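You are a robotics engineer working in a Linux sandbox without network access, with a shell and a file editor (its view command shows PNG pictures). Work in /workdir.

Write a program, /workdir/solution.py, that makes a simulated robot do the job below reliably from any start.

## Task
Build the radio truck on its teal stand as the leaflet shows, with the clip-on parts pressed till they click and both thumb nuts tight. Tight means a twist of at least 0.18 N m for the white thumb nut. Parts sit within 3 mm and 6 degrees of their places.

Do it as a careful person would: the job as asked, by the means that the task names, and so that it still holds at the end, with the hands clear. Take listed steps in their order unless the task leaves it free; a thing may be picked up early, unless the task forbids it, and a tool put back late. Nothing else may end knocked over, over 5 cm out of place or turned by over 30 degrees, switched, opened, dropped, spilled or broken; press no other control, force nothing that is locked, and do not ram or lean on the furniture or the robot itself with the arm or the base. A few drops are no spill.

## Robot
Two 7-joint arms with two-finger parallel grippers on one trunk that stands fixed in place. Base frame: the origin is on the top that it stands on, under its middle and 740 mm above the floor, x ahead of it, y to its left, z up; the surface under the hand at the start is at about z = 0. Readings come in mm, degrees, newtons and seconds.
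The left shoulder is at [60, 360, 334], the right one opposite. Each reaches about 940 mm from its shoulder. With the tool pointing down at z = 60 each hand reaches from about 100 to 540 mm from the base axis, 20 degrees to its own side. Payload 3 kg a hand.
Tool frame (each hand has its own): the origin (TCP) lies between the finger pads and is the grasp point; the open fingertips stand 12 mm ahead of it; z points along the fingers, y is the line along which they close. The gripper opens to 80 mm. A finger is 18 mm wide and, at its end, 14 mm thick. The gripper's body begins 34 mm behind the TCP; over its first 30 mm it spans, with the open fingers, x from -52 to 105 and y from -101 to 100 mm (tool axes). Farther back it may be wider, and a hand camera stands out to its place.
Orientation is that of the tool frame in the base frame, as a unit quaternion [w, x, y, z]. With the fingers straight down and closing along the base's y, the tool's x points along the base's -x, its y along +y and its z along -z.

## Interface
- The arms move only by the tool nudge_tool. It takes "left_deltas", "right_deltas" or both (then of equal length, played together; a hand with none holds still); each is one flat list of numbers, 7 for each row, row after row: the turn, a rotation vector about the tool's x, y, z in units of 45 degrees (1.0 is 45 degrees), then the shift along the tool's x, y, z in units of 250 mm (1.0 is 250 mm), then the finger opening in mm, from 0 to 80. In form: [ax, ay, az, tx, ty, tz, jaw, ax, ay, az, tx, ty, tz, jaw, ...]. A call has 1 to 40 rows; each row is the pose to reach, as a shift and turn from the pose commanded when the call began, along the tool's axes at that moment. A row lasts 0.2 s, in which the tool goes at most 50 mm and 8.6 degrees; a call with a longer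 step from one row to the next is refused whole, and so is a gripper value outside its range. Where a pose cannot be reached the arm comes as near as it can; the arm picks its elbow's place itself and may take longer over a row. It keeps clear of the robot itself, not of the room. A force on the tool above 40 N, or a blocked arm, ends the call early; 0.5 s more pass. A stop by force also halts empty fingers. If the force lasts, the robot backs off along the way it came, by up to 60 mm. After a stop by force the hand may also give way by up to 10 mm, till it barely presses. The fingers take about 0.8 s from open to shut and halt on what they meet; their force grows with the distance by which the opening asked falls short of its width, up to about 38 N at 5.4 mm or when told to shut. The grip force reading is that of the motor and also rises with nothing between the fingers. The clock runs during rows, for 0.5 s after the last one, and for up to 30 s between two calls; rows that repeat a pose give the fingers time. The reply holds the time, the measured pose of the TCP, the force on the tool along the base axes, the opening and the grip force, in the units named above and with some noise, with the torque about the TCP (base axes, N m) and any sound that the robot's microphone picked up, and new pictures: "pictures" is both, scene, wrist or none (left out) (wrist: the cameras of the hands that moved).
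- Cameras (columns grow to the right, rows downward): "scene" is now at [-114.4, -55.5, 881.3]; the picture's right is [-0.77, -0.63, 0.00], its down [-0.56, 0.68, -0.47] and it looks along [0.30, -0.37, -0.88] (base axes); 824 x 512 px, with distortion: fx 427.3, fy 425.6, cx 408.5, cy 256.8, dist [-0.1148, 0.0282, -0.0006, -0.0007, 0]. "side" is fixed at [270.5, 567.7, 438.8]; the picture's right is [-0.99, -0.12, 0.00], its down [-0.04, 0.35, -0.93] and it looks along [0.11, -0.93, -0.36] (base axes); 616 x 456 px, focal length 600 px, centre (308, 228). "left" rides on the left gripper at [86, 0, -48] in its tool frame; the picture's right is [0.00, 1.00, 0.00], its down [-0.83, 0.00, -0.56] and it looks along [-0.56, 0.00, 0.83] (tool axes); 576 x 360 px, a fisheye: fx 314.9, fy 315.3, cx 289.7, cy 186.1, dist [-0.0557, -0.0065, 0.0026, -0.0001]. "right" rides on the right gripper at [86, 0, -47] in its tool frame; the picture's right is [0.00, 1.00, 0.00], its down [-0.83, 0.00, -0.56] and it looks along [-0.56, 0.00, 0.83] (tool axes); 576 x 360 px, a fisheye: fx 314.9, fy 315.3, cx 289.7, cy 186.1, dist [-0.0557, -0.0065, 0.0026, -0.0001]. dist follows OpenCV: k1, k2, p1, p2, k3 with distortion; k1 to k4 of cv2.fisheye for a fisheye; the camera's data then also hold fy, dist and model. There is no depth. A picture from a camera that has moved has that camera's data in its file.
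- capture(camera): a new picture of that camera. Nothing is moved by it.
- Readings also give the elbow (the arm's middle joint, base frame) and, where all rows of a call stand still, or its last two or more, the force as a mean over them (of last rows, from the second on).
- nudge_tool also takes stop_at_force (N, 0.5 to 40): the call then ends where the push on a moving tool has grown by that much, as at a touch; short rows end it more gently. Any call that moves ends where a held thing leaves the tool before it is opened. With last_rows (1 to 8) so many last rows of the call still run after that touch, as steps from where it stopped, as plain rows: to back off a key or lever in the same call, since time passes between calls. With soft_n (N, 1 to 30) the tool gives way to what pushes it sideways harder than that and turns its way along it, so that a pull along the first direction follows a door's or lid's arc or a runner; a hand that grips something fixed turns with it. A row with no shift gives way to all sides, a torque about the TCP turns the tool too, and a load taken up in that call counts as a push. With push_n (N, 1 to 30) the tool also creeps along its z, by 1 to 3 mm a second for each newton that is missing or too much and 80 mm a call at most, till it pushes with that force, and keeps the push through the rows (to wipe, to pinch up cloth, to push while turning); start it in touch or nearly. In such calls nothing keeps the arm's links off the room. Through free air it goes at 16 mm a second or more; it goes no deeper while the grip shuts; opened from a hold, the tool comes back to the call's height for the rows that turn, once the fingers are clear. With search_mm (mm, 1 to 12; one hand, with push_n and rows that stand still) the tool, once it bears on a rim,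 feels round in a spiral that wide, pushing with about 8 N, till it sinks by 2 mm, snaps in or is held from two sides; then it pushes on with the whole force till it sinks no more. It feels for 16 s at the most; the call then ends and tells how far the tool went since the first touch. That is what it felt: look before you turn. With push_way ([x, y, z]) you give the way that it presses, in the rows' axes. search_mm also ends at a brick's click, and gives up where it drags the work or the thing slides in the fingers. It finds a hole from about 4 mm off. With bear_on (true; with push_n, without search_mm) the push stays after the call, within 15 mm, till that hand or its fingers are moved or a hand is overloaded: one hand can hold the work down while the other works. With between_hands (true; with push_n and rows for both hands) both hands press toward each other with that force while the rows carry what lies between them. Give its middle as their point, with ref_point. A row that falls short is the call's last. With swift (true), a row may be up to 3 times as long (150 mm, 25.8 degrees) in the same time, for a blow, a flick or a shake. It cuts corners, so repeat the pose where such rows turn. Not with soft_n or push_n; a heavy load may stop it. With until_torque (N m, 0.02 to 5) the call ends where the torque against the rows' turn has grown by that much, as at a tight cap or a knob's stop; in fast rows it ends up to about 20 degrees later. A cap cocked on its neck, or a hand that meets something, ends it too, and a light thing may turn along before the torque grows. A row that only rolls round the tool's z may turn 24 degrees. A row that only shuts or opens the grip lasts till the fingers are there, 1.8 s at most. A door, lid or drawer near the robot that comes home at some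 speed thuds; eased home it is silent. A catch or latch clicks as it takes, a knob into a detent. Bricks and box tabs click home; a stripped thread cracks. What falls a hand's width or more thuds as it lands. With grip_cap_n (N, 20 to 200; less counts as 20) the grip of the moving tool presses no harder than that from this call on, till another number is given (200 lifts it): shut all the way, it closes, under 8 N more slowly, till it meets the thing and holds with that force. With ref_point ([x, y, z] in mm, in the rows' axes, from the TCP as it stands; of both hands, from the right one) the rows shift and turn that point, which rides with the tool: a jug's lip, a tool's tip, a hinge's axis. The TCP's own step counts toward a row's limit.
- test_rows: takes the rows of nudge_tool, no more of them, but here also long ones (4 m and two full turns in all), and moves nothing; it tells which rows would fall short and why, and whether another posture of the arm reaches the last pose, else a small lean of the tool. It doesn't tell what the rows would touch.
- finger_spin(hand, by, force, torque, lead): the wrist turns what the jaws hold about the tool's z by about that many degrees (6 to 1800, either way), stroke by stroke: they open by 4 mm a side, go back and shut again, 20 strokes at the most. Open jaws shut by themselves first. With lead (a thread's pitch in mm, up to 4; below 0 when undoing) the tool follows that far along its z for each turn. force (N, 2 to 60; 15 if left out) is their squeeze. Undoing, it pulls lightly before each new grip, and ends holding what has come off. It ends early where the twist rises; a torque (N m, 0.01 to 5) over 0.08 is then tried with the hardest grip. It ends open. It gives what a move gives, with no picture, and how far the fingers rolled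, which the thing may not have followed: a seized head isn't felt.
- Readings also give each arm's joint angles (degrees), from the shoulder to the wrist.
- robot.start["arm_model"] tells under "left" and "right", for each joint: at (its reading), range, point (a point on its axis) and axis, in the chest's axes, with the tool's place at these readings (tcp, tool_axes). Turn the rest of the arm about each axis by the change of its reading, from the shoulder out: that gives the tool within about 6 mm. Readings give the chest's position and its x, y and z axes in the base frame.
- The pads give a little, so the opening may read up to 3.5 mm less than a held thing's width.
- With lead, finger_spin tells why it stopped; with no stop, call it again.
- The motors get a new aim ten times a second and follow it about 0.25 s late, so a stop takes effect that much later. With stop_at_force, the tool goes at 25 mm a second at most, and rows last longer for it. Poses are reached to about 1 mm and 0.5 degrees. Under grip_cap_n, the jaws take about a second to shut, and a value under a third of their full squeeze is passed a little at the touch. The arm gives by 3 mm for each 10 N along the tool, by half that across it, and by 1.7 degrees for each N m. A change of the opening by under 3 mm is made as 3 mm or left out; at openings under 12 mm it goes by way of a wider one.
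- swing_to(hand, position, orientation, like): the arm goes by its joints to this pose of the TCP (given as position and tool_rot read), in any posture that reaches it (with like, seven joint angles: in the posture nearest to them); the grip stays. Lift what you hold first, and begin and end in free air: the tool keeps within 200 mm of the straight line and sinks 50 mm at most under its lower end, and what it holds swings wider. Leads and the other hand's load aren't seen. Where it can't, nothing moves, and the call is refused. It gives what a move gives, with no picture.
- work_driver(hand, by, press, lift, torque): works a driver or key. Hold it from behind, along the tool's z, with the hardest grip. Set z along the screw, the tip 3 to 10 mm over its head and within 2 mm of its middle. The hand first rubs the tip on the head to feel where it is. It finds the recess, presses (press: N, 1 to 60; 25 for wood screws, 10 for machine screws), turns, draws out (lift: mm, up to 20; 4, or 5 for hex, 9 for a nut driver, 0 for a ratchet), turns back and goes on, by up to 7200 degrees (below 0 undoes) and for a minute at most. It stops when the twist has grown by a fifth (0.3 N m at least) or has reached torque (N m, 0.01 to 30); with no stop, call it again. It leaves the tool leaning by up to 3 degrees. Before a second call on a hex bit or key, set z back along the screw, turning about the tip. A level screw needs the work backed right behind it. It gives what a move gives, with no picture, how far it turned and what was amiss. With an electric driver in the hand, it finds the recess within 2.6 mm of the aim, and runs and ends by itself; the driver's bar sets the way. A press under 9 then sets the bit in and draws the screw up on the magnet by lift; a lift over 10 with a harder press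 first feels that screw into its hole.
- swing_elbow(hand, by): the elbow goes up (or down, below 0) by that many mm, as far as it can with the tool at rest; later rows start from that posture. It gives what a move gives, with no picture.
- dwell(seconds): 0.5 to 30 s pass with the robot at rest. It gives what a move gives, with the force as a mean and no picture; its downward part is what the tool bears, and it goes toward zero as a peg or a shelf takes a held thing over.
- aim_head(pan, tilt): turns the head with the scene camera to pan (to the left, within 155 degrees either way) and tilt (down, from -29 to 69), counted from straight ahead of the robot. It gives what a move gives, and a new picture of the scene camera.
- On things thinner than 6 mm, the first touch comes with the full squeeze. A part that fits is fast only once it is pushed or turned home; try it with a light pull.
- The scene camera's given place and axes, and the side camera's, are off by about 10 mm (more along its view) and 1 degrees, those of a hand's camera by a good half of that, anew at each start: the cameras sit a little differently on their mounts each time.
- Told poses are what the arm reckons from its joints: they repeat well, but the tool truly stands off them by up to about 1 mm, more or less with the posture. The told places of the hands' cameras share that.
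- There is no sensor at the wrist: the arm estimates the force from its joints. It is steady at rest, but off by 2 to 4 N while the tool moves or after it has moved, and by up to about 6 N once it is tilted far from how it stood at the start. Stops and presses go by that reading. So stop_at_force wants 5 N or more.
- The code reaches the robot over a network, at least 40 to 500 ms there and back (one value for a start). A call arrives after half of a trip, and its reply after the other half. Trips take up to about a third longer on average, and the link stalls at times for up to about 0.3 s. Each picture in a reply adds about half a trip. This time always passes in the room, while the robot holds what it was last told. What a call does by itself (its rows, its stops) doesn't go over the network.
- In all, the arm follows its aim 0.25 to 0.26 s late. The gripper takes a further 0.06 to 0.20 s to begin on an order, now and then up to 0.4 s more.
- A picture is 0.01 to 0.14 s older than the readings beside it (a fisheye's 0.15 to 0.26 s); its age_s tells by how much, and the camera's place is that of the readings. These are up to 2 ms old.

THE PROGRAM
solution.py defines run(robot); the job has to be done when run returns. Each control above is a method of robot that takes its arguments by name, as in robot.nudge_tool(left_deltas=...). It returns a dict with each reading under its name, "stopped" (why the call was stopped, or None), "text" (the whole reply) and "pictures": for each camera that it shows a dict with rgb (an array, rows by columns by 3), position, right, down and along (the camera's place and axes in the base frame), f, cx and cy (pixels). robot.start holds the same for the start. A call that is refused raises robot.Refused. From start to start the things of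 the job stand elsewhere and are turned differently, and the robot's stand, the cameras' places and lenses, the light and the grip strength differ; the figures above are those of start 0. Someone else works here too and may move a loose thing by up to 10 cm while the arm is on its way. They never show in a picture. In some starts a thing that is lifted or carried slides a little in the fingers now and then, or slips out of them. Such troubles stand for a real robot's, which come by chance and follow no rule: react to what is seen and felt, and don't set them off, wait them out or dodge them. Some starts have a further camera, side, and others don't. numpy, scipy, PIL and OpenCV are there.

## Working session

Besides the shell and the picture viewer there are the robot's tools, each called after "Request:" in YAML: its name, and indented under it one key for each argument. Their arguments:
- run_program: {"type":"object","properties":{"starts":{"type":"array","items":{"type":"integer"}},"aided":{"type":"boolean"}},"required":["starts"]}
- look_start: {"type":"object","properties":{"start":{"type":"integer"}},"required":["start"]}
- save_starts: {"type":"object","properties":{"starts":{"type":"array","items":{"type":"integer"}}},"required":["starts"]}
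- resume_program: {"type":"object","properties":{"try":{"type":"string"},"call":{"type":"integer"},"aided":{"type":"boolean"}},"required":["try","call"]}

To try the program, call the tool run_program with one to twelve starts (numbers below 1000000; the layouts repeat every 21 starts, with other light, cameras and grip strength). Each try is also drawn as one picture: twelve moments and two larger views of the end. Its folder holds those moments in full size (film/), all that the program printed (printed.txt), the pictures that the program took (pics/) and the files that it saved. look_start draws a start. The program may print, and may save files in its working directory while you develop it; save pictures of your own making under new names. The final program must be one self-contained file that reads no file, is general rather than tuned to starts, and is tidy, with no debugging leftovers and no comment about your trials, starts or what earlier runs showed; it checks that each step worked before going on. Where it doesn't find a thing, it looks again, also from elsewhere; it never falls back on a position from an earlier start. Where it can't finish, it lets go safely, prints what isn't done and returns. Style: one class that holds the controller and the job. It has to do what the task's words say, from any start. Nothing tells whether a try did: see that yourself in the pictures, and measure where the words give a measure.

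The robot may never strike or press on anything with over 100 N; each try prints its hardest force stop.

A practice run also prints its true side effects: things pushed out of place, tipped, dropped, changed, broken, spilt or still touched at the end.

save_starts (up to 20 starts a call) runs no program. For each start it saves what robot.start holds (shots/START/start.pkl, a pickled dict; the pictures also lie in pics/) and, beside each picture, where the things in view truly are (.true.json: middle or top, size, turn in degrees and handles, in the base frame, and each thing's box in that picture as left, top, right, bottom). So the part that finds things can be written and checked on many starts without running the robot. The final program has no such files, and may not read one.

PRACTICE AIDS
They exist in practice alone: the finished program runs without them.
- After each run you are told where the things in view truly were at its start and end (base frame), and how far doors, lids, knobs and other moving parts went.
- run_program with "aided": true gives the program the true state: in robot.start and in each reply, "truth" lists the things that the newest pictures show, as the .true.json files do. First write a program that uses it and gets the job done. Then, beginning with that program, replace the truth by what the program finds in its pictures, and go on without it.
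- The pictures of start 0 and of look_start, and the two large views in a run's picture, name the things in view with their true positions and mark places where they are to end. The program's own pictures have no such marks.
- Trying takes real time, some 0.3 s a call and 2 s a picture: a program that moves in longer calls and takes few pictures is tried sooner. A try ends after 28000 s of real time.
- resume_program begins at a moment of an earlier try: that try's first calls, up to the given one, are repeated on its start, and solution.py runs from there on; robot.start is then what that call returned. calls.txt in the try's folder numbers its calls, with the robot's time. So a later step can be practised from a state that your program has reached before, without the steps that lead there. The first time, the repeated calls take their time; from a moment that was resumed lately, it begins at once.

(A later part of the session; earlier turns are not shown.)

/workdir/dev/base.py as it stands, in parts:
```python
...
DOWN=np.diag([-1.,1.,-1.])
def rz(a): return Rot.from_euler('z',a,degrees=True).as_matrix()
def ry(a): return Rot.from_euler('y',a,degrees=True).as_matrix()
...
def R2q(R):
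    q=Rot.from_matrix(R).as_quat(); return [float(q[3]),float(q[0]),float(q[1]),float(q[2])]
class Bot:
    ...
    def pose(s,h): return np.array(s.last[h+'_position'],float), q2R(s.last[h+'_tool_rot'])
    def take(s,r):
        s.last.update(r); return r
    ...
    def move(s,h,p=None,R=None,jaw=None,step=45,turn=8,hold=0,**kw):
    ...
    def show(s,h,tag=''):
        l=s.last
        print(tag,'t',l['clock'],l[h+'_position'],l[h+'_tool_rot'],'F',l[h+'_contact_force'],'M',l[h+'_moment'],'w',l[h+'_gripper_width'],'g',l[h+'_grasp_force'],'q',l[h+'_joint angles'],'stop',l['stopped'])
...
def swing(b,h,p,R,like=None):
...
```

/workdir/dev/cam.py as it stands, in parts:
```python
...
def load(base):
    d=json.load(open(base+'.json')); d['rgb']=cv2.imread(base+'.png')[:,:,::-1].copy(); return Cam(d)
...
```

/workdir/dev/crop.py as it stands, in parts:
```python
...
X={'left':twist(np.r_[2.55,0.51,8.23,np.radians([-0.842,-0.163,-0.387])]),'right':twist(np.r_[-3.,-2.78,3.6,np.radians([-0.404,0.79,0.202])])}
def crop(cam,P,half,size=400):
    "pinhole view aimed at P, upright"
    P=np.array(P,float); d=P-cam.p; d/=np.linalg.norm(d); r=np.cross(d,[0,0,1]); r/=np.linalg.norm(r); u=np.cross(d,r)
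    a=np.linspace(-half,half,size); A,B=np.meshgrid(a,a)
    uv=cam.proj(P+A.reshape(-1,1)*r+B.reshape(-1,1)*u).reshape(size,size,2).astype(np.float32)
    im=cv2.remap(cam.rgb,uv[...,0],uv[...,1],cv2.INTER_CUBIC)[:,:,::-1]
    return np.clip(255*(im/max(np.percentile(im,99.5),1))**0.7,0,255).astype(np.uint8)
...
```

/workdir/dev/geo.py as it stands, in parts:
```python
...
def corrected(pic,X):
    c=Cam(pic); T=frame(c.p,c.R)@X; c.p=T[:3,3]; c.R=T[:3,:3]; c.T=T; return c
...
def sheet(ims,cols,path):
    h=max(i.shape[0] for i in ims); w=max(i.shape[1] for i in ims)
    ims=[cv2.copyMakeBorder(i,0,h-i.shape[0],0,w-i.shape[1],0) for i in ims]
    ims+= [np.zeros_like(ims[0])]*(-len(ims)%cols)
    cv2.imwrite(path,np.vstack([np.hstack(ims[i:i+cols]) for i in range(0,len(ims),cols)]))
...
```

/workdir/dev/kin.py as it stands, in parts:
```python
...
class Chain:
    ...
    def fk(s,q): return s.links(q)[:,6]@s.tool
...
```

View /workdir/m.png

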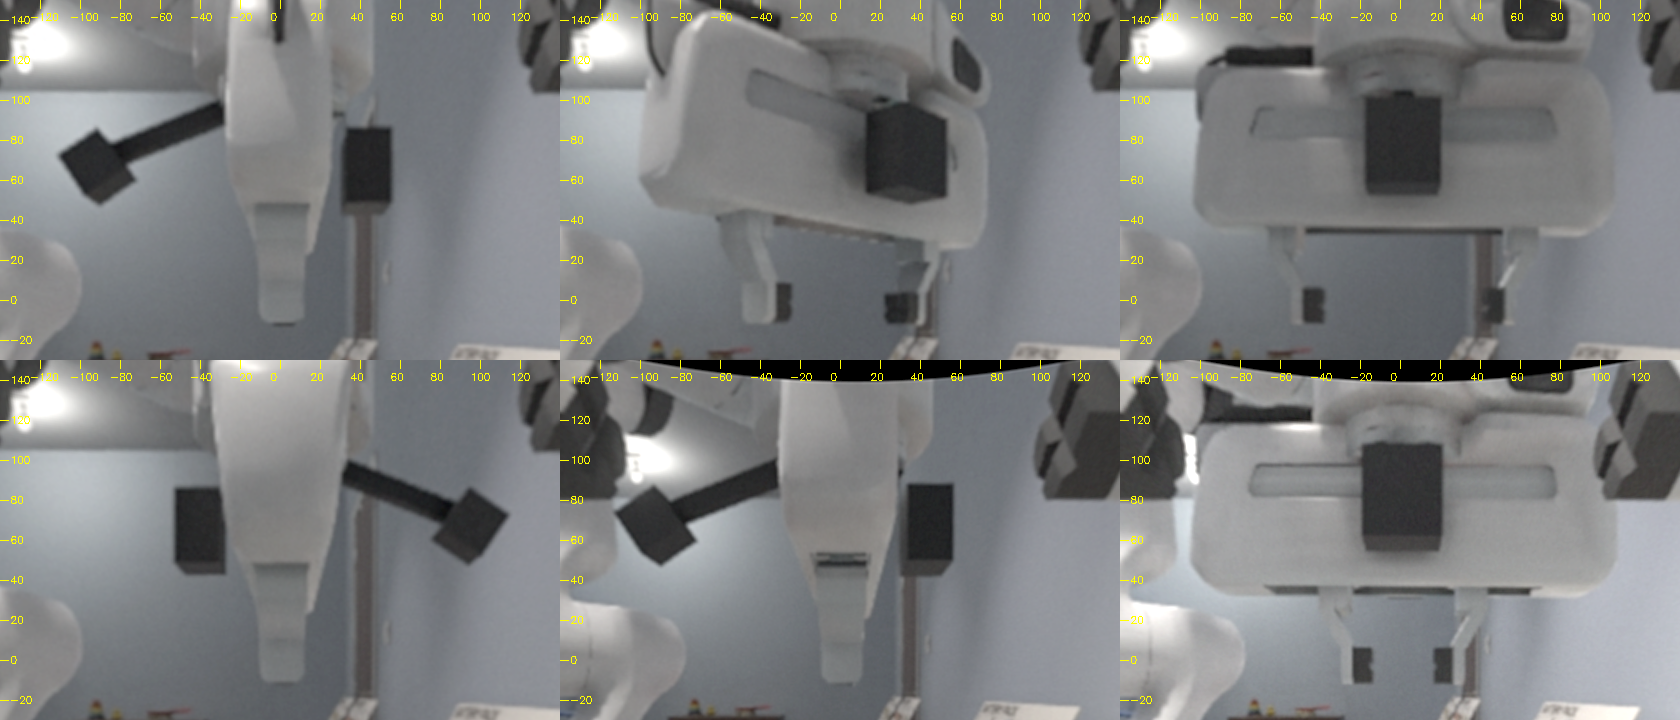

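```bash
cd /workdir/dev; cat > ../solution.py <<'EOF'
import sys, os, pickle, time
sys.path.insert(0,'/workdir/dev')
from base import *
LOG=[]
def run(robot):
    b=Bot(robot); t0=time.time()
    def view(h,t,yaw,z,off,tag=''):
        R=rz(yaw)@DOWN
        p=np.array([t[0],t[1],z])+rz(yaw)@np.array([off,0,0])
        if not swing(b,h,[p[0],p[1],165],R): return
        r=b.move(h,p,R,hold=2,pictures='wrist')
        if r['stopped'] or np.linalg.norm(b.pose(h)[0]-p)>2: b.show(h,tag)
        LOG.append(dict(tag=tag,hand=h,pic=r['pictures'][h],pose=b.pose(h),q=b.last[h+'_joint angles'],w=b.last[h+'_gripper_width']))
        b.move(h,[p[0],p[1],165])
    swing(b,'left',[400,330,300],DOWN)
    h='right'
    for tag,t,z,off,yaws in [('bull',(434,-66),55,25,(-30,20,70,140,200)),('cab',(485,-320),80,25,(-50,30,120,200)),
        ('body',(350,-290),70,30,(0,-60,60)),('body',(335,-410),70,30,(0,40)),('body',(342,-358),100,20,(0,-50,50)),
        ('seat',(243,-70),60,30,(-30,30,100,180)),('nut',(182,-33),50,35,(0,90,180)),('receiver',(214,17),45,35,(-20,50,110,180)),('motor',(425,62),50,35,(-30,25,110,200)),
        ('exhaust',(295,126),45,35,(-10,40,120,200)),('beacon',(337,122),45,35,(-20,60,130)),('wheel',(403,153),60,35,(40,130,200)),('geared',(359,279),85,30,(50,140,0)),('roll',(219,302),60,30,(20,70,160))]:
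        for yaw in yaws: view(h,t,yaw,z,off,tag)
    swing(b,h,[300,0,300],DOWN); swing(b,h,[420,-420,360],DOWN)
    h='left'
    for tag,t,z,off,yaws in [('aerial',(469,158),115,10,(-170,-90,-30)),('battery',(469,296),70,30,(-150,-70,0)),
        ('chassis',(170,-185),85,20,(20,-70,200)),('chassis',(195,-251),85,20,(20,-70,200)),('chassis',(220,-315),85,20,(20,-70,200)),('chassis',(195,-251),130,20,(20,-70,200)),
        ('body',(350,-290),70,30,(-90,180)),('bumper',(328,-166),40,35,(0,-90,180))]:
        for yaw in yaws: view(h,t,yaw,z,off,tag)
    pickle.dump(LOG,open('log.pkl','wb'))
EOF
```

```text
(no output)
```

Request:
run_program:
  starts: [1]

```text
start 1: the program ran to its end; ended at 329 s after 165 calls; force stops 0; side effects: none; picture: runs/008_start1/film.png
truly, at the start (base frame, mm): truck chassis middle [195.0, -251.0, 33.0], turned 110.0 degrees; truck battery middle [469.0, 296.0, 9.0], turned -65.0 degrees; plain axle middle [124.0, 156.0, 27.0], turned -150.0 degrees; geared axle middle [359.0, 279.0, 27.0], turned -130.0 degrees; truck body middle [342.0, -358.0, 18.0], turned 83.0 degrees; spare wheel middle [403.0, 153.0, 9.0], turned -148.0 degrees; truck motor middle [425.0, 62.0, 10.0], turned 23.0 degrees; radio receiver middle [214.0, 17.0, 8.0], turned 114.0 degrees; truck bumper middle [328.0, -166.0, 7.0], turned -1.0 degrees; bull bar middle [434.0, -66.0, 13.0], turned -112.0 degrees; white thumb nut middle [402.0, -2.0, 7.0], turned 54.0 degrees; white thumb nut middle [182.0, -33.0, 7.0], turned -31.0 degrees; truck seat middle [243.0, -70.0, 17.0], turned -95.0 degrees; roll bar middle [219.0, 302.0, 6.0], turned 157.0 degrees; truck aerial middle [469.0, 158.0, 46.0], turned -107.0 degrees; exhaust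 stack middle [295.0, 126.0, 7.0], turned 124.0 degrees
truly, at the end (base frame, mm): truck chassis middle [195.0, -251.0, 33.0], turned 110.0 degrees; truck battery middle [469.0, 296.0, 9.0], turned -65.0 degrees; plain axle middle [124.0, 156.0, 27.0], turned -150.0 degrees; geared axle middle [359.0, 279.0, 27.0], turned -130.0 degrees; truck body middle [342.0, -358.0, 18.0], turned 83.0 degrees; spare wheel middle [403.0, 153.0, 9.0], turned -148.0 degrees; truck motor middle [425.0, 62.0, 10.0], turned 23.0 degrees; radio receiver middle [214.0, 17.0, 8.0], turned 114.0 degrees; truck bumper middle [328.0, -166.0, 7.0], turned -1.0 degrees; bull bar middle [434.0, -66.0, 13.0], turned -112.0 degrees; white thumb nut middle [469.0, -16.0, 7.0], turned 57.0 degrees; white thumb nut middle [182.0, -33.0, 7.0], turned -31.0 degrees; truck seat middle [243.0, -70.0, 17.0], turned -95.0 degrees; roll bar middle [219.0, 302.0, 6.0], turned 157.0 degrees; truck aerial middle [469.0, 158.0, 46.0], turned -107.0 degrees; exhaust stack middle [295.0, 126.0, 7.0], turned 124.0 degrees
), 165] [38.53943714]
no ik right [np.float64(354.8557521937308), np.float64(-373.32088886237955), 165] [53.45935586]
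no ik right [np.float64(354.8557521937308), np.float64(-342.67911113762045), 165] [52.97227089]
refused right [np.float64(378.2836282905962), np.float64(301.9813332935693), 165] [64. 44. -0. 79.  0. 58. 14.] it found no way there; nothing moved
refused right [np.float64(336.0186667064307), np.float64(298.2836282905962), 165] [ 67.  39.  -0.  86.   0.  55. -73.] it found no way there; nothing moved
refused right [np.float64(389.0), np.float64(279.0), 165] [63. 40. -0. 84.  0. 56. 63.] it found no way there; nothing moved
refused right [np.float64(247.19077862357724), np.float64(312.2606042997701), 165] [74. 37. -0. 91.  0. 53. 54.] it found no way there; nothing moved
refused right [np.float64(229.26060429977005), np.float64(330.1907786235773), 165] [76. 39. -0. 87.  0. 54.  6.] it found no way there; nothing moved
refused right [np.float64(190.80922137642276), np.float64(312.2606042997701), 165] [ 79.  34.  -0.  95.   0.  51. -81.] it found no way there; nothing moved
refused left [np.float64(213.79385241571816), np.float64(-244.1595971334866), 165] [ 76.  25.   0. 111.  -0.  45.  96.] it found no way there; nothing moved
refused left [np.float64(201.8404028665134), np.float64(-269.79385241571816), 165] [ 77.  28.   0. 105.  -0.  47.   7.] it found no way there; nothing moved
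refused left [np.float64(176.20614758428184), np.float64(-257.8404028665134), 165] [ 79.  25.   0. 109.  -0.  45. -81.] it found no way there; nothing moved
refused left [np.float64(238.79385241571816), np.float64(-308.1595971334866), 165] [75. 35.  0. 93. -0. 52. 95.] it found no way there; nothing moved
refused left [np.float64(226.8404028665134), np.float64(-333.79385241571816), 165] [76. 39.  0. 86. -0. 55.  6.] it found no way there; nothing moved
refused left [np.float64(201.20614758428184), np.float64(-321.8404028665134), 165] [ 78.  36.   0.  91.  -0.  52. -82.] it found no way there; nothing moved
refused left [np.float64(213.79385241571816), np.float64(-244.1595971334866), 165] [ 76.  25.   0. 111.  -0.  45.  96.] it found no way there; nothing moved
refused left [np.float64(201.8404028665134), np.float64(-269.79385241571816), 165] [ 77.  28.   0. 105.  -0.  47.   7.] it found no way there; nothing moved
refused left [np.float64(176.20614758428184), np.float64(-257.8404028665134), 165] [ 79.  25.   0. 109.  -0.  45. -81.] it found no way there; nothing moved
```

```bash
cd /workdir/dev; cat > t_c2.py <<'EOF'
from crop import *
L=pickle.load(open('../runs/008_start1/log.pkl','rb'))
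import collections; print(collections.Counter(l['tag'] for l in L))
C={'bull':((434,-66,12),40),'seat':((243,-70,15),32),'receiver':((214,17,8),26),'motor':((425,62,10),26),'exhaust':((295,126,7),28),'wheel':((403,153,9),34),'nut':((182,-33,7),20),'aerial':((469,158,46),50),'cab':((478,-312,25),55)}
ims=[]
for t,ix in [('cab',(0,1,2,3)),('seat',(0,2)),('receiver',(1,)),('motor',(2,)),('nut',(0,)),('wheel',(0,)),('bull',(2,3))]:
    l=[l for l in L if l['tag']==t]; ims+=[crop(corrected(l[i]['pic'],X[l[i]['hand']]),*C[t],size=340) for i in ix]
sheet(ims,4,'../m1.png')
ims=[np.clip(255*(l['pic']['rgb'][:,:,::-1]/200.)**0.7,0,255).astype(np.uint8) for l in L if l['tag'] in('chassis','body')]
print(len(ims)); sheet(ims[:6],3,'../m2.png')
EOF
python3 t_c2.py
```

```text
Counter({'bull': 5, 'cab': 4, 'seat': 4, 'receiver': 4, 'motor': 4, 'exhaust': 4, 'body': 3, 'nut': 3, 'beacon': 3, 'wheel': 3, 'aerial': 3, 'battery': 3, 'chassis': 3, 'bumper': 3})
6
```

View /workdir/m1.png

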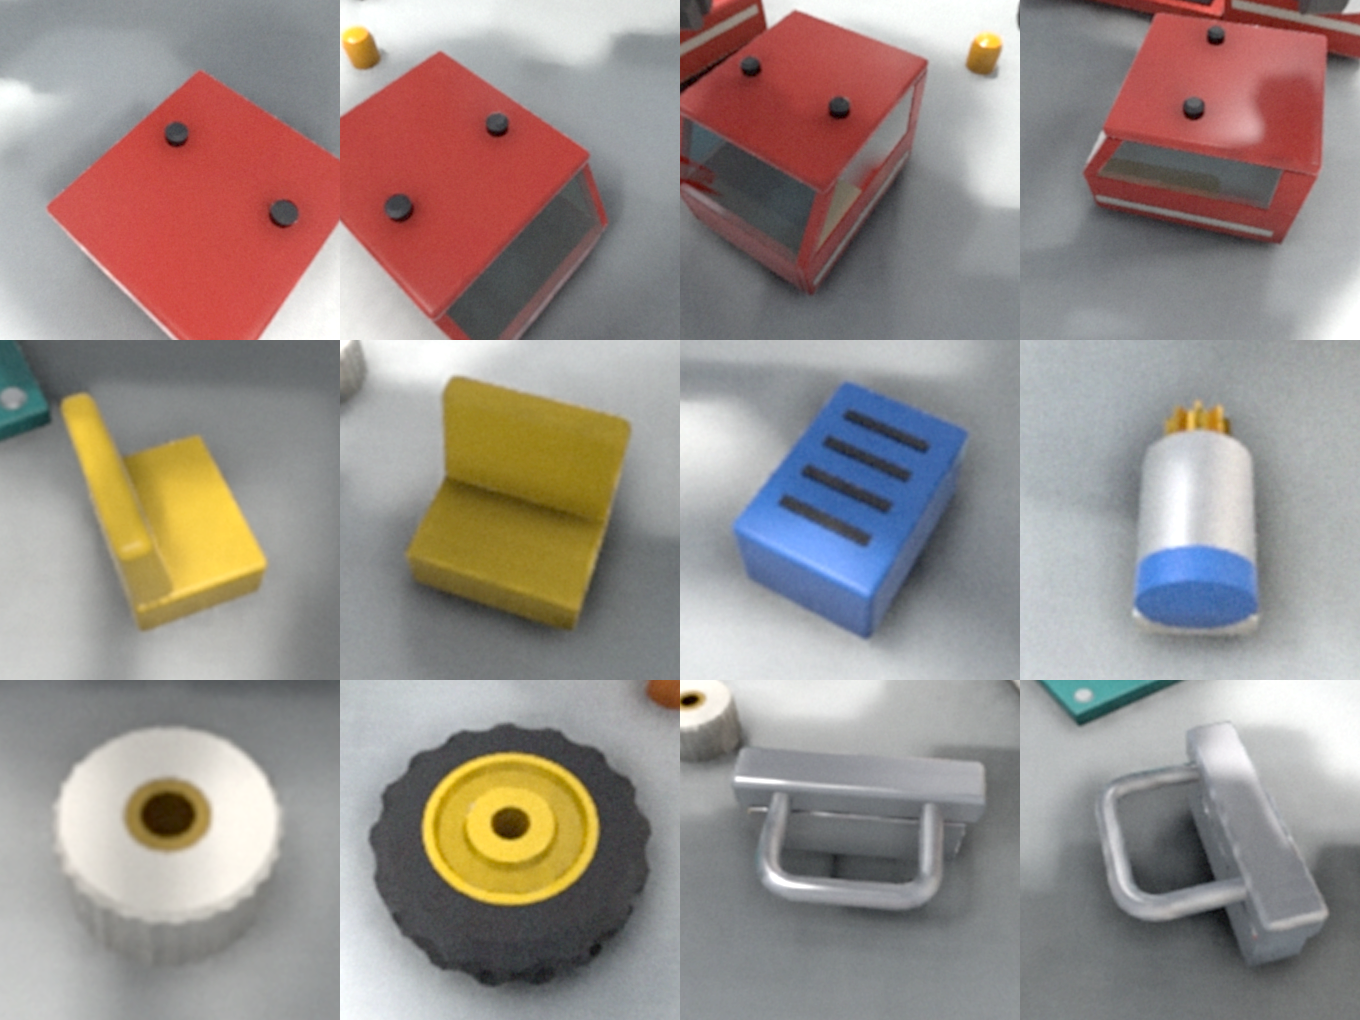

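View /workdir/m2.png

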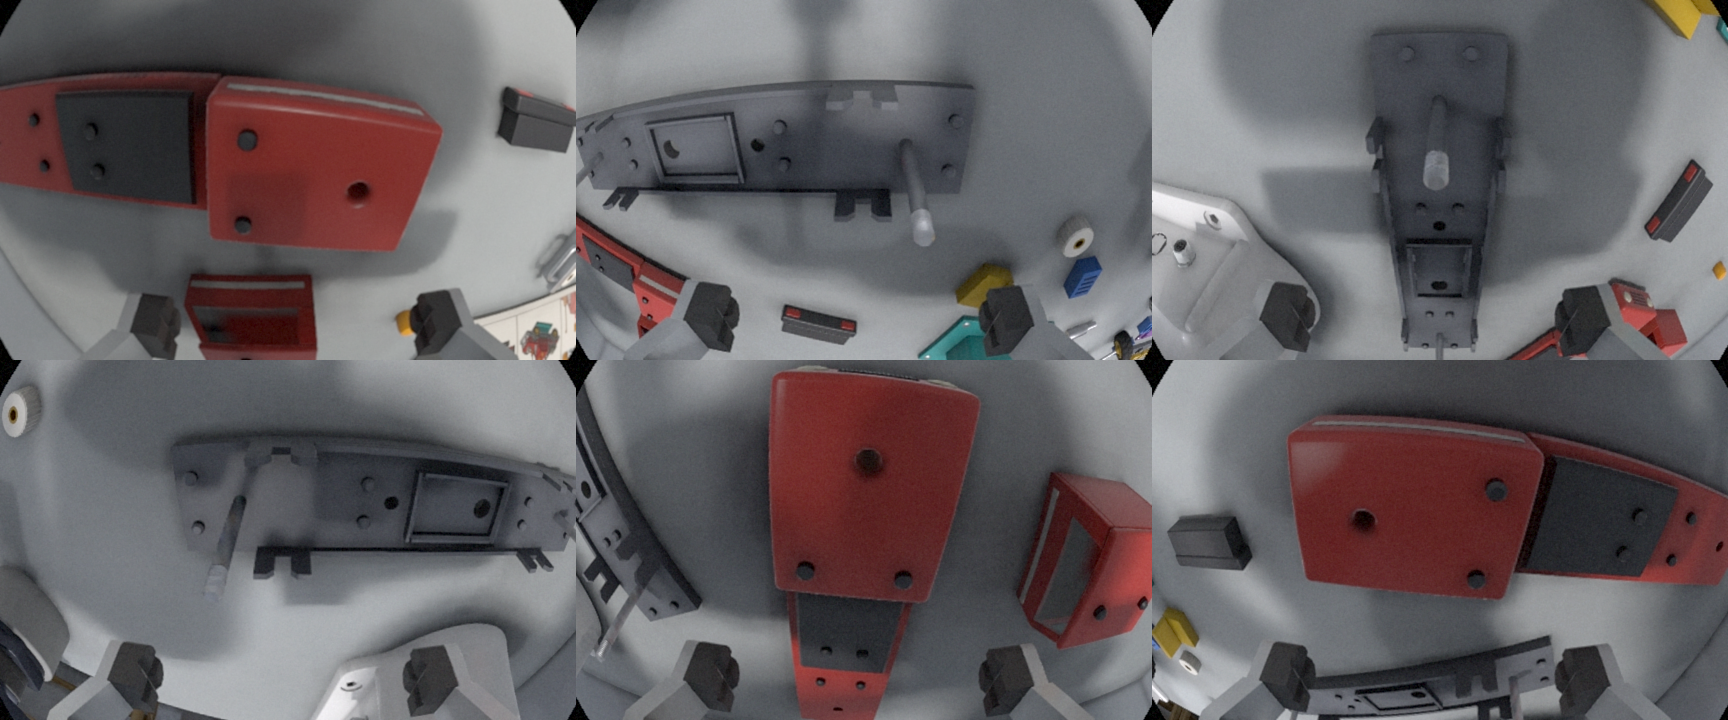

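```bash
cd /workdir
cd dev; cat >> base.py <<'EOF'
def park(b,h,q=(0,-15,0,60,0,90,0)):
    ch=Chain(b.r.start,h); T=ch.fk(q)[0]
    r=b.take(b.r.swing_to(hand=h,position=[float(x) for x in T[:3,3]],orientation=R2q(T[:3,:3]),like=[float(x) for x in q]))
    print('park',h,T[:3,3].round(),r[h+'_joint angles'],r['stopped'])
EOF
python3 - <<'EOF'
s=open('../solution.py').read()
i=s.index("    swing(b,'left',[400,330,300]")
s=s[:i]+'''    park(b,'left')
    h='right'
    for tag,t,z,off,yaws in [('cab',(485,-312),120,10,(-50,30,120,200)),('geared',(359,279),85,30,(50,140,0)),('roll',(219,302),60,30,(20,70,160,200)),('plain',(124,156),85,30,(30,120))]:
        for yaw in yaws: view(h,t,yaw,z,off,tag)
    swing(b,h,[300,0,300],DOWN); park(b,h)
    h='left'; swing(b,h,[300,0,300],DOWN)
    for tag,t,z,off,yaws in [('chassis',(195,-251),85,20,(20,-70,200)),('chassis',(220,-315),85,20,(20,-70,200)),('chassis',(195,-251),130,20,(20,-70,200)),
        ('body',(335,-410),70,20,(-90,180,0)),('body',(342,-358),110,20,(-90,180,0))]:
        for yaw in yaws: view(h,t,yaw,z,off,tag)
    # low side views
    for tag,p,yaw in [('body',(300,-330,110),0),('chassis',(240,-250,110),200)]:
        if swing(b,h,p,rz(yaw)@ry(-35)@DOWN):
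            r=b.move(h,hold=2,pictures='wrist'); LOG.append(dict(tag=tag,hand=h,pic=r['pictures'][h],pose=b.pose(h)))
    pickle.dump(LOG,open('log.pkl','wb'))
'''
open('../solution.py','w').write(s)
EOF
```

```text
(no output)
```

Request:
run_program:
  starts: [1]

```text
start 1: the program ran to its end; ended at 92 s after 54 calls; force stops 0; side effects: none; picture: runs/009_start1/film.png
truly, at the start (base frame, mm): truck chassis middle [195.0, -251.0, 33.0], turned 110.0 degrees; truck battery middle [469.0, 296.0, 9.0], turned -65.0 degrees; plain axle middle [124.0, 156.0, 27.0], turned -150.0 degrees; geared axle middle [359.0, 279.0, 27.0], turned -130.0 degrees; truck body middle [342.0, -358.0, 18.0], turned 83.0 degrees; spare wheel middle [403.0, 153.0, 9.0], turned -148.0 degrees; truck motor middle [425.0, 62.0, 10.0], turned 23.0 degrees; radio receiver middle [214.0, 17.0, 8.0], turned 114.0 degrees; truck bumper middle [328.0, -166.0, 7.0], turned -1.0 degrees; bull bar middle [434.0, -66.0, 13.0], turned -112.0 degrees; white thumb nut middle [402.0, -2.0, 7.0], turned 54.0 degrees; white thumb nut middle [182.0, -33.0, 7.0], turned -31.0 degrees; truck seat middle [243.0, -70.0, 17.0], turned -95.0 degrees; roll bar middle [219.0, 302.0, 6.0], turned 157.0 degrees; truck aerial middle [469.0, 158.0, 46.0], turned -107.0 degrees; exhaust stack middle [295.0, 126.0, 7.0], turned 124.0 degrees
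truly, at the end (base frame, mm): truck chassis middle [195.0, -251.0, 33.0], turned 110.0 degrees; truck battery middle [469.0, 296.0, 9.0], turned -65.0 degrees; plain axle middle [124.0, 156.0, 27.0], turned -150.0 degrees; geared axle middle [359.0, 279.0, 27.0], turned -130.0 degrees; truck body middle [342.0, -358.0, 18.0], turned 83.0 degrees; spare wheel middle [403.0, 153.0, 9.0], turned -148.0 degrees; truck motor middle [425.0, 62.0, 10.0], turned 23.0 degrees; radio receiver middle [214.0, 17.0, 8.0], turned 114.0 degrees; truck bumper middle [328.0, -166.0, 7.0], turned -1.0 degrees; bull bar middle [434.0, -66.0, 13.0], turned -112.0 degrees; white thumb nut middle [402.0, -2.0, 7.0], turned 54.0 degrees; white thumb nut middle [182.0, -33.0, 7.0], turned -31.0 degrees; truck seat middle [243.0, -70.0, 17.0], turned -95.0 degrees; roll bar middle [219.0, 302.0, 6.0], turned 157.0 degrees; truck aerial middle [469.0, 158.0, 46.0], turned -107.0 degrees; exhaust stack middle [295.0, 126.0, 7.0], turned 124.0 degrees
t64(312.2606042997701), 165] [74. 37. -0. 91.  0. 53. 54.] it found no way there; nothing moved
refused right [np.float64(229.26060429977005), np.float64(330.1907786235773), 165] [76. 39. -0. 87.  0. 54.  6.] it found no way there; nothing moved
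refused right [np.float64(190.80922137642276), np.float64(312.2606042997701), 165] [ 79.  34.  -0.  95.   0.  51. -81.] it found no way there; nothing moved
refused right [np.float64(190.80922137642276), np.float64(291.7393957002299), 165] [  79.   31.   -0.  100.    0.   49. -121.] it found no way there; nothing moved
refused right [np.float64(109.0), np.float64(181.98076211353316), 165] [ 85.  13.  -0. 128.   0.  38. -35.] it found no way there; nothing moved
park right [ 480. -360.  906.] [0.7, -14.5, -0.7, 59.2, 0.1, 90.6, 0.0] None
refused left [np.float64(213.79385241571816), np.float64(-244.1595971334866), 165] [ 76.  25.   0. 111.  -0.  45.  96.] it found no way there; nothing moved
refused left [np.float64(201.8404028665134), np.float64(-269.79385241571816), 165] [ 77.  28.   0. 105.  -0.  47.   7.] it found no way there; nothing moved
refused left [np.float64(176.20614758428184), np.float64(-257.8404028665134), 165] [ 79.  25.   0. 109.  -0.  45. -81.] it found no way there; nothing moved
refused left [np.float64(238.79385241571816), np.float64(-308.1595971334866), 165] [75. 35.  0. 93. -0. 52. 95.] it found no way there; nothing moved
refused left [np.float64(226.8404028665134), np.float64(-333.79385241571816), 165] [76. 39.  0. 86. -0. 55.  6.] it found no way there; nothing moved
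refused left [np.float64(201.20614758428184), np.float64(-321.8404028665134), 165] [ 78.  36.   0.  91.  -0.  52. -82.] it found no way there; nothing moved
refused left [np.float64(213.79385241571816), np.float64(-244.1595971334866), 165] [ 76.  25.   0. 111.  -0.  45.  96.] it found no way there; nothing moved
refused left [np.float64(201.8404028665134), np.float64(-269.79385241571816), 165] [ 77.  28.   0. 105.  -0.  47.   7.] it found no way there; nothing moved
refused left [np.float64(176.20614758428184), np.float64(-257.8404028665134), 165] [ 79.  25.   0. 109.  -0.  45. -81.] it found no way there; nothing moved
no ik left [np.float64(335.0), np.float64(-430.0), 165] [37.36846575]
no ik left [np.float64(315.0), np.float64(-410.0), 165] [6.35799385]
no ik left [np.float64(355.0), np.float64(-410.0), 165] [28.5816421]
refused left (300, -330, 110) [ 81.  46.  -6.  87. -42.  47. 107.] it found no way there; nothing moved
```

```bash
cd /workdir/dev; cat > ../solution.py <<'EOF'
import sys, os, pickle, time, re
sys.path.insert(0,'/workdir/dev')
from base import *
def run(robot):
    b=Bot(robot); t0=time.time()
    def probe(h,way):
        p0,R0=b.pose(h); rows=[]
        for p,R in way: rows+=list(Rot.from_matrix(R0.T@R).as_rotvec(degrees=True)/45)+list(R0.T@(np.array(p)-p0)/250)+[80]
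        t=robot.test_rows(**{h+'_deltas':[float(x) for x in rows]})['text']
        return t
    for pq in [(0,-15,0,60,0,90,0),(-60,-15,0,60,0,90,0),(60,-15,0,60,0,90,0)]:
        park(b,'right',pq)
        for yaw in (0,-90):
            R=rz(yaw)@DOWN
            swing(b,'left',[300,-100,165],R)
            for z in (15,165):
                out=[]
                for az in (0,30,60,90):
                    u=np.array([np.cos(np.radians(az)),np.sin(np.radians(az)),0]); c=np.array([60,-360,z])
                    t=probe('left',[([300,-100,z],R),(c+u*(210 if az==0 else 280),R),(c+u*60,R)])
                    m=re.search(r'row (\d): (.*?); short by ([\d.]+) mm and ([\d.]+)',t)
                    out.append((az,m.group(1),m.group(2)[-22:],round(float(m.group(3))+60)) if m else t)
                print(pq[0],yaw,z,out)
    print(time.time()-t0)
EOF
```

```text
(no output)
```

Request:
run_program:
  starts: [1]

```text
start 1: the program ran to its end; ended at 38 s after 57 calls; force stops 1, the hardest at 55 N; side effects: none; picture: runs/010_start1/film.png
truly, at the start (base frame, mm): truck chassis middle [195.0, -251.0, 33.0], turned 110.0 degrees; truck battery middle [469.0, 296.0, 9.0], turned -65.0 degrees; plain axle middle [124.0, 156.0, 27.0], turned -150.0 degrees; geared axle middle [359.0, 279.0, 27.0], turned -130.0 degrees; truck body middle [342.0, -358.0, 18.0], turned 83.0 degrees; spare wheel middle [403.0, 153.0, 9.0], turned -148.0 degrees; truck motor middle [425.0, 62.0, 10.0], turned 23.0 degrees; radio receiver middle [214.0, 17.0, 8.0], turned 114.0 degrees; truck bumper middle [328.0, -166.0, 7.0], turned -1.0 degrees; bull bar middle [434.0, -66.0, 13.0], turned -112.0 degrees; white thumb nut middle [402.0, -2.0, 7.0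], turned 54.0 degrees; white thumb nut middle [182.0, -33.0, 7.0], turned -31.0 degrees; truck seat middle [243.0, -70.0, 17.0], turned -95.0 degrees; roll bar middle [219.0, 302.0, 6.0], turned 157.0 degrees; truck aerial middle [469.0, 158.0, 46.0], turned -107.0 degrees; exhaust stack middle [295.0, 126.0, 7.0], turned 124.0 degrees
truly, at the end (base frame, mm): truck chassis middle [195.0, -251.0, 33.0], turned 110.0 degrees; truck battery middle [469.0, 296.0, 9.0], turned -65.0 degrees; plain axle middle [124.0, 156.0, 27.0], turned -150.0 degrees; geared axle middle [359.0, 279.0, 27.0], turned -130.0 degrees; truck body middle [342.0, -358.0, 18.0], turned 83.0 degrees; spare wheel middle [403.0, 153.0, 9.0], turned -148.0 degrees; truck motor middle [425.0, 62.0, 10.0], turned 23.0 degrees; radio receiver middle [214.0, 17.0, 8.0], turned 114.0 degrees; truck bumper middle [328.0, -166.0, 7.0], turned -1.0 degrees; bull bar middle [434.0, -66.0, 13.0], turned -112.0 degrees; white thumb nut middle [402.0, -2.0, 7.0], turned 54.0 degrees; white thumb nut middle [182.0, -33.0, 7.0], turned -31.0 degrees; truck seat middle [243.0, -70.0, 17.0], turned -95.0 degrees; roll bar middle [219.0, 302.0, 6.0], turned 157.0 degrees; truck aerial middle [469.0, 158.0, 46.0], turned -107.0 degrees; exhaust stack middle [295.0, 126.0, 7.0], turned 124.0 degrees
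360.  906.] [-1.1, -14.4, 0.7, 59.1, 0.5, 90.7, -0.4] None
0 0 15 [(0, '2', " meet the robot's body", 64), (30, '3', " meet the robot's body", 195), (60, '3', " meet the robot's body", 192), (90, '2', " meet the robot's body", 71)]
0 0 165 [(0, '3', 'uld meet the other arm', 180), (30, '3', 'uld meet the other arm', 137), (60, '3', 'uld meet the other arm', 175), (90, '3', 'uld meet the other arm', 204)]
0 -90 15 [(0, '3', " meet the robot's body", 206), (30, '3', " meet the robot's body", 193), (60, '3', " meet the robot's body", 158), (90, '3', 'uld meet the other arm', 155)]
0 -90 165 [(0, '3', 'uld meet the other arm', 182), (30, '3', 'uld meet the other arm', 159), (60, '3', 'uld meet the other arm', 175), (90, '3', 'uld meet the other arm', 196)]
park right [ 270. -724.  906.] [-13.2, -14.7, 0.5, 59.5, -0.2, 90.4, 0.3] stopped (right hand): the force on the tool passed its limit at 55 N (the readings are from after the stop); the commanded pose is now the measured one
-60 0 15 [(0, '2', " meet the robot's body", 64), (30, '3', " meet the robot's body", 196), (60, '3', " meet the robot's body", 193), (90, '2', " meet the robot's body", 72)]
-60 0 165 [(0, '3', 'uld meet the other arm', 201), (30, '3', 'uld meet the other arm', 159), (60, '3', 'uld meet the other arm', 189), (90, '3', 'uld meet the other arm', 206)]
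-60 -90 15 [(0, '3', " meet the robot's body", 205), (30, '3', " meet the robot's body", 193), (60, '3', " meet the robot's body", 158), (90, '3', 'uld meet the other arm', 156)]
-60 -90 165 [(0, '3', 'uld meet the other arm', 210), (30, '3', 'uld meet the other arm', 170), (60, '3', 'uld meet the other arm', 192), (90, '3', 'uld meet the other arm', 198)]
park right [270.   3. 906.] [58.9, -14.9, 0.7, 59.9, 0.3, 90.0, -0.1] None
60 0 15 [(0, '2', " meet the robot's body", 74), (30, '3', " meet the robot's body", 196), (60, '3', " meet the robot's body", 193), (90, '2', " meet the robot's body", 71)]
60 0 165 [(0, '3', 'uld meet the other arm', 201), (30, '3', 'uld meet the other arm', 155), (60, '3', 'uld meet the other arm', 156), (90, '3', 'uld meet the other arm', 162)]
60 -90 15 [(0, '3', 'uld meet the other arm', 208), (30, '3', " meet the robot's body", 193), (60, '3', " meet the robot's body", 158), (90, '3', " meet the robot's body", 156)]
60 -90 165 [(0, '2', 'uld meet the other arm', 71), (30, '3', 'uld meet the other arm', 147), (60, '3', 'uld meet the other arm', 126), (90, '3', 'uld meet the other arm', 134)]
19.1680748462677
```

```bash
cd /workdir; cat runs/010*/printed.txt | cut -c1-300
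```

```text
park right [ 480. -360.  906.] [-1.1, -14.4, 0.7, 59.1, 0.5, 90.7, -0.4] None
0 0 15 [(0, '2', " meet the robot's body", 64), (30, '3', " meet the robot's body", 195), (60, '3', " meet the robot's body", 192), (90, '2', " meet the robot's body", 71)]
0 0 165 [(0, '3', 'uld meet the other arm', 180), (30, '3', 'uld meet the other arm', 137), (60, '3', 'uld meet the other arm', 175), (90, '3', 'uld meet the other arm', 204)]
0 -90 15 [(0, '3', " meet the robot's body", 206), (30, '3', " meet the robot's body", 193), (60, '3', " meet the robot's body", 158), (90, '3', 'uld meet the other arm', 155)]
0 -90 165 [(0, '3', 'uld meet the other arm', 182), (30, '3', 'uld meet the other arm', 159), (60, '3', 'uld meet the other arm', 175), (90, '3', 'uld meet the other arm', 196)]
park right [ 270. -724.  906.] [-13.2, -14.7, 0.5, 59.5, -0.2, 90.4, 0.3] stopped (right hand): the force on the tool passed its limit at 55 N (the readings are from after the stop); the commanded pose is now the measured one
-60 0 15 [(0, '2', " meet the robot's body", 64), (30, '3', " meet the robot's body", 196), (60, '3', " meet the robot's body", 193), (90, '2', " meet the robot's body", 72)]
-60 0 165 [(0, '3', 'uld meet the other arm', 201), (30, '3', 'uld meet the other arm', 159), (60, '3', 'uld meet the other arm', 189), (90, '3', 'uld meet the other arm', 206)]
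-60 -90 15 [(0, '3', " meet the robot's body", 205), (30, '3', " meet the robot's body", 193), (60, '3', " meet the robot's body", 158), (90, '3', 'uld meet the other arm', 156)]
-60 -90 165 [(0, '3', 'uld meet the other arm', 210), (30, '3', 'uld meet the other arm', 170), (60, '3', 'uld meet the other arm', 192), (90, '3', 'uld meet the other arm', 198)]
park right [270.   3. 906.] [58.9, -14.9, 0.7, 59.9, 0.3, 90.0, -0.1] None
60 0 15 [(0, '2', " meet the robot's body", 74), (30, '3', " meet the robot's body", 196), (60, '3', " meet the robot's body", 193), (90, '2', " meet the robot's body", 71)]
60 0 165 [(0, '3', 'uld meet the other arm', 201), (30, '3', 'uld meet the other arm', 155), (60, '3', 'uld meet the other arm', 156), (90, '3', 'uld meet the other arm', 162)]
60 -90 15 [(0, '3', 'uld meet the other arm', 208), (30, '3', " meet the robot's body", 193), (60, '3', " meet the robot's body", 158), (90, '3', " meet the robot's body", 156)]
60 -90 165 [(0, '2', 'uld meet the other arm', 71), (30, '3', 'uld meet the other arm', 147), (60, '3', 'uld meet the other arm', 126), (90, '3', 'uld meet the other arm', 134)]
19.1680748462677
```

```bash
cd /workdir
cd dev; cat > ../solution.py <<'EOF'
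import sys, os, pickle, time
sys.path.insert(0,'/workdir/dev')
from base import *
LOG=[]
def run(robot):
    b=Bot(robot); t0=time.time()
    def view(h,t,yaw,z,off,tag='',tilt=0):
        R=rz(yaw)@ry(tilt)@DOWN
        p=np.array([t[0],t[1],z])+rz(yaw)@np.array([off,0,0])
        if not swing(b,h,[int(p[0]),int(p[1]),max(z,165)],R): return
        r=b.move(h,p,R,hold=2,pictures='wrist')
        if r['stopped'] or np.linalg.norm(b.pose(h)[0]-p)>2: b.show(h,tag)
        LOG.append(dict(tag=tag,hand=h,pic=r['pictures'][h],pose=b.pose(h),q=b.last[h+'_joint angles'],w=b.last[h+'_gripper_width']))
        b.move(h,[p[0],p[1],max(z,165)])
    park(b,'right'); h='left'; swing(b,h,[350,0,300],DOWN)
    for yaw,z,off,tilt in [(0,110,-20,0),(-90,110,-20,0),(180,110,-20,0),(50,130,-30,0),(0,110,30,25),(-90,110,30,25),(0,170,-60,0),(180,110,30,25)]: view(h,(310,0),yaw,z,off,'cal',tilt)
    for tag,t,z,off,yaws in [('chassis',(255,-130),85,20,(0,-90,180)),('chassis',(255,-206),85,20,(0,-90,180)),('chassis',(265,-270),85,20,(0,-90)),('chassis',(255,-206),130,10,(0,180)),
        ('body',(358,-180),65,20,(-90,180,0)),('body',(352,-249),65,20,(-90,180,0)),('body',(352,-249),115,10,(-45,180,0)),('body',(346,-310),70,10,(-90,0)),
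        ('roll',(452,-49),60,25,(-120,-30,180,40)),('geared',(220,200),100,-40,(111,)),('plain',(510,281),90,10,(166,-104,-14))]:
        for yaw in yaws: view(h,t,yaw,z,off,tag)
    view(h,(255,-206),180,100,-75,'chassis',-30); view(h,(352,-249),0,100,-75,'body',-30); view(h,(352,-150),-90,100,-75,'body',-30); view(h,(255,-150),0,100,-60,'chassis',-30)
    pickle.dump(LOG,open('log.pkl','wb'))
EOF
```

```text
(no output)
```

Request:
run_program:
  starts: [3]

```text
start 3: the program ran to its end; ended at 232 s after 115 calls; force stops 0; side effects: none; picture: runs/011_start3/film.png
truly, at the start (base frame, mm): truck chassis middle [255.0, -206.0, 33.0], turned 89.0 degrees; truck battery middle [454.0, -135.0, 9.0], turned 172.0 degrees; plain axle middle [510.0, 281.0, 27.0], turned 166.0 degrees; geared axle middle [220.0, 255.0, 27.0], turned 111.0 degrees; truck body middle [352.0, -249.0, 18.0], turned -96.0 degrees; spare wheel middle [393.0, 221.0, 9.0], turned 73.0 degrees; truck motor middle [87.0, 35.0, 10.0], turned -165.0 degrees; radio receiver middle [471.0, 98.0, 8.0], turned -148.0 degrees; truck bumper middle [488.0, -226.0, 7.0], turned 163.0 degrees; bull bar middle [422.0, -440.0, 13.0], turned 18.0 degrees; white thumb nut middle [113.0, -71.0, 7.0], turned -133.0 degrees; white thumb nut middle [388.0, 154.0, 7.0], turned 152.0 degrees; truck seat middle [339.0, -95.0, 17.0], turned 25.0 degrees; roll bar middle [452.0, -49.0, 6.0], turned -119.0 degrees; truck aerial middle [359.0, 88.0, 46.0], turned -95.0 degrees; exhaust stack middle [112.0, -168.0, 7.0], turned -55.0 degrees
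truly, at the end (base frame, mm): truck chassis middle [255.0, -206.0, 33.0], turned 89.0 degrees; truck battery middle [454.0, -135.0, 9.0], turned 172.0 degrees; plain axle middle [510.0, 281.0, 27.0], turned 166.0 degrees; geared axle middle [220.0, 255.0, 27.0], turned 111.0 degrees; truck body middle [352.0, -249.0, 18.0], turned -96.0 degrees; spare wheel middle [393.0, 221.0, 9.0], turned 73.0 degrees; truck motor middle [87.0, 35.0, 10.0], turned -165.0 degrees; radio receiver middle [471.0, 98.0, 8.0], turned -148.0 degrees; truck bumper middle [488.0, -226.0, 7.0], turned 163.0 degrees; bull bar middle [422.0, -440.0, 13.0], turned 18.0 degrees; white thumb nut middle [113.0, -71.0, 7.0], turned -133.0 degrees; white thumb nut middle [388.0, 154.0, 7.0], turned 152.0 degrees; truck seat middle [339.0, -95.0, 17.0], turned 25.0 degrees; roll bar middle [452.0, -49.0, 6.0], turned -119.0 degrees; truck aerial middle [359.0, 88.0, 46.0], turned -95.0 degrees; exhaust stack middle [112.0, -168.0, 7.0], turned -55.0 degrees
park right [ 480. -360.  906.] [-1.6, -14.7, 1.0, 59.5, 0.6, 90.5, -0.4] None
refused left [265, -290, 165] [ 72.  34.  -0.  96.   0.  51. -18.] it found no way there; nothing moved
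no ik left [234, 162, 165] [127.0311388]
refused left [277, -249, 165] [ 79.  27.  -4. 109. -41.  44. 106.] it found no way there; nothing moved
no ik left [195, -150, 165] [17.54407976]
```

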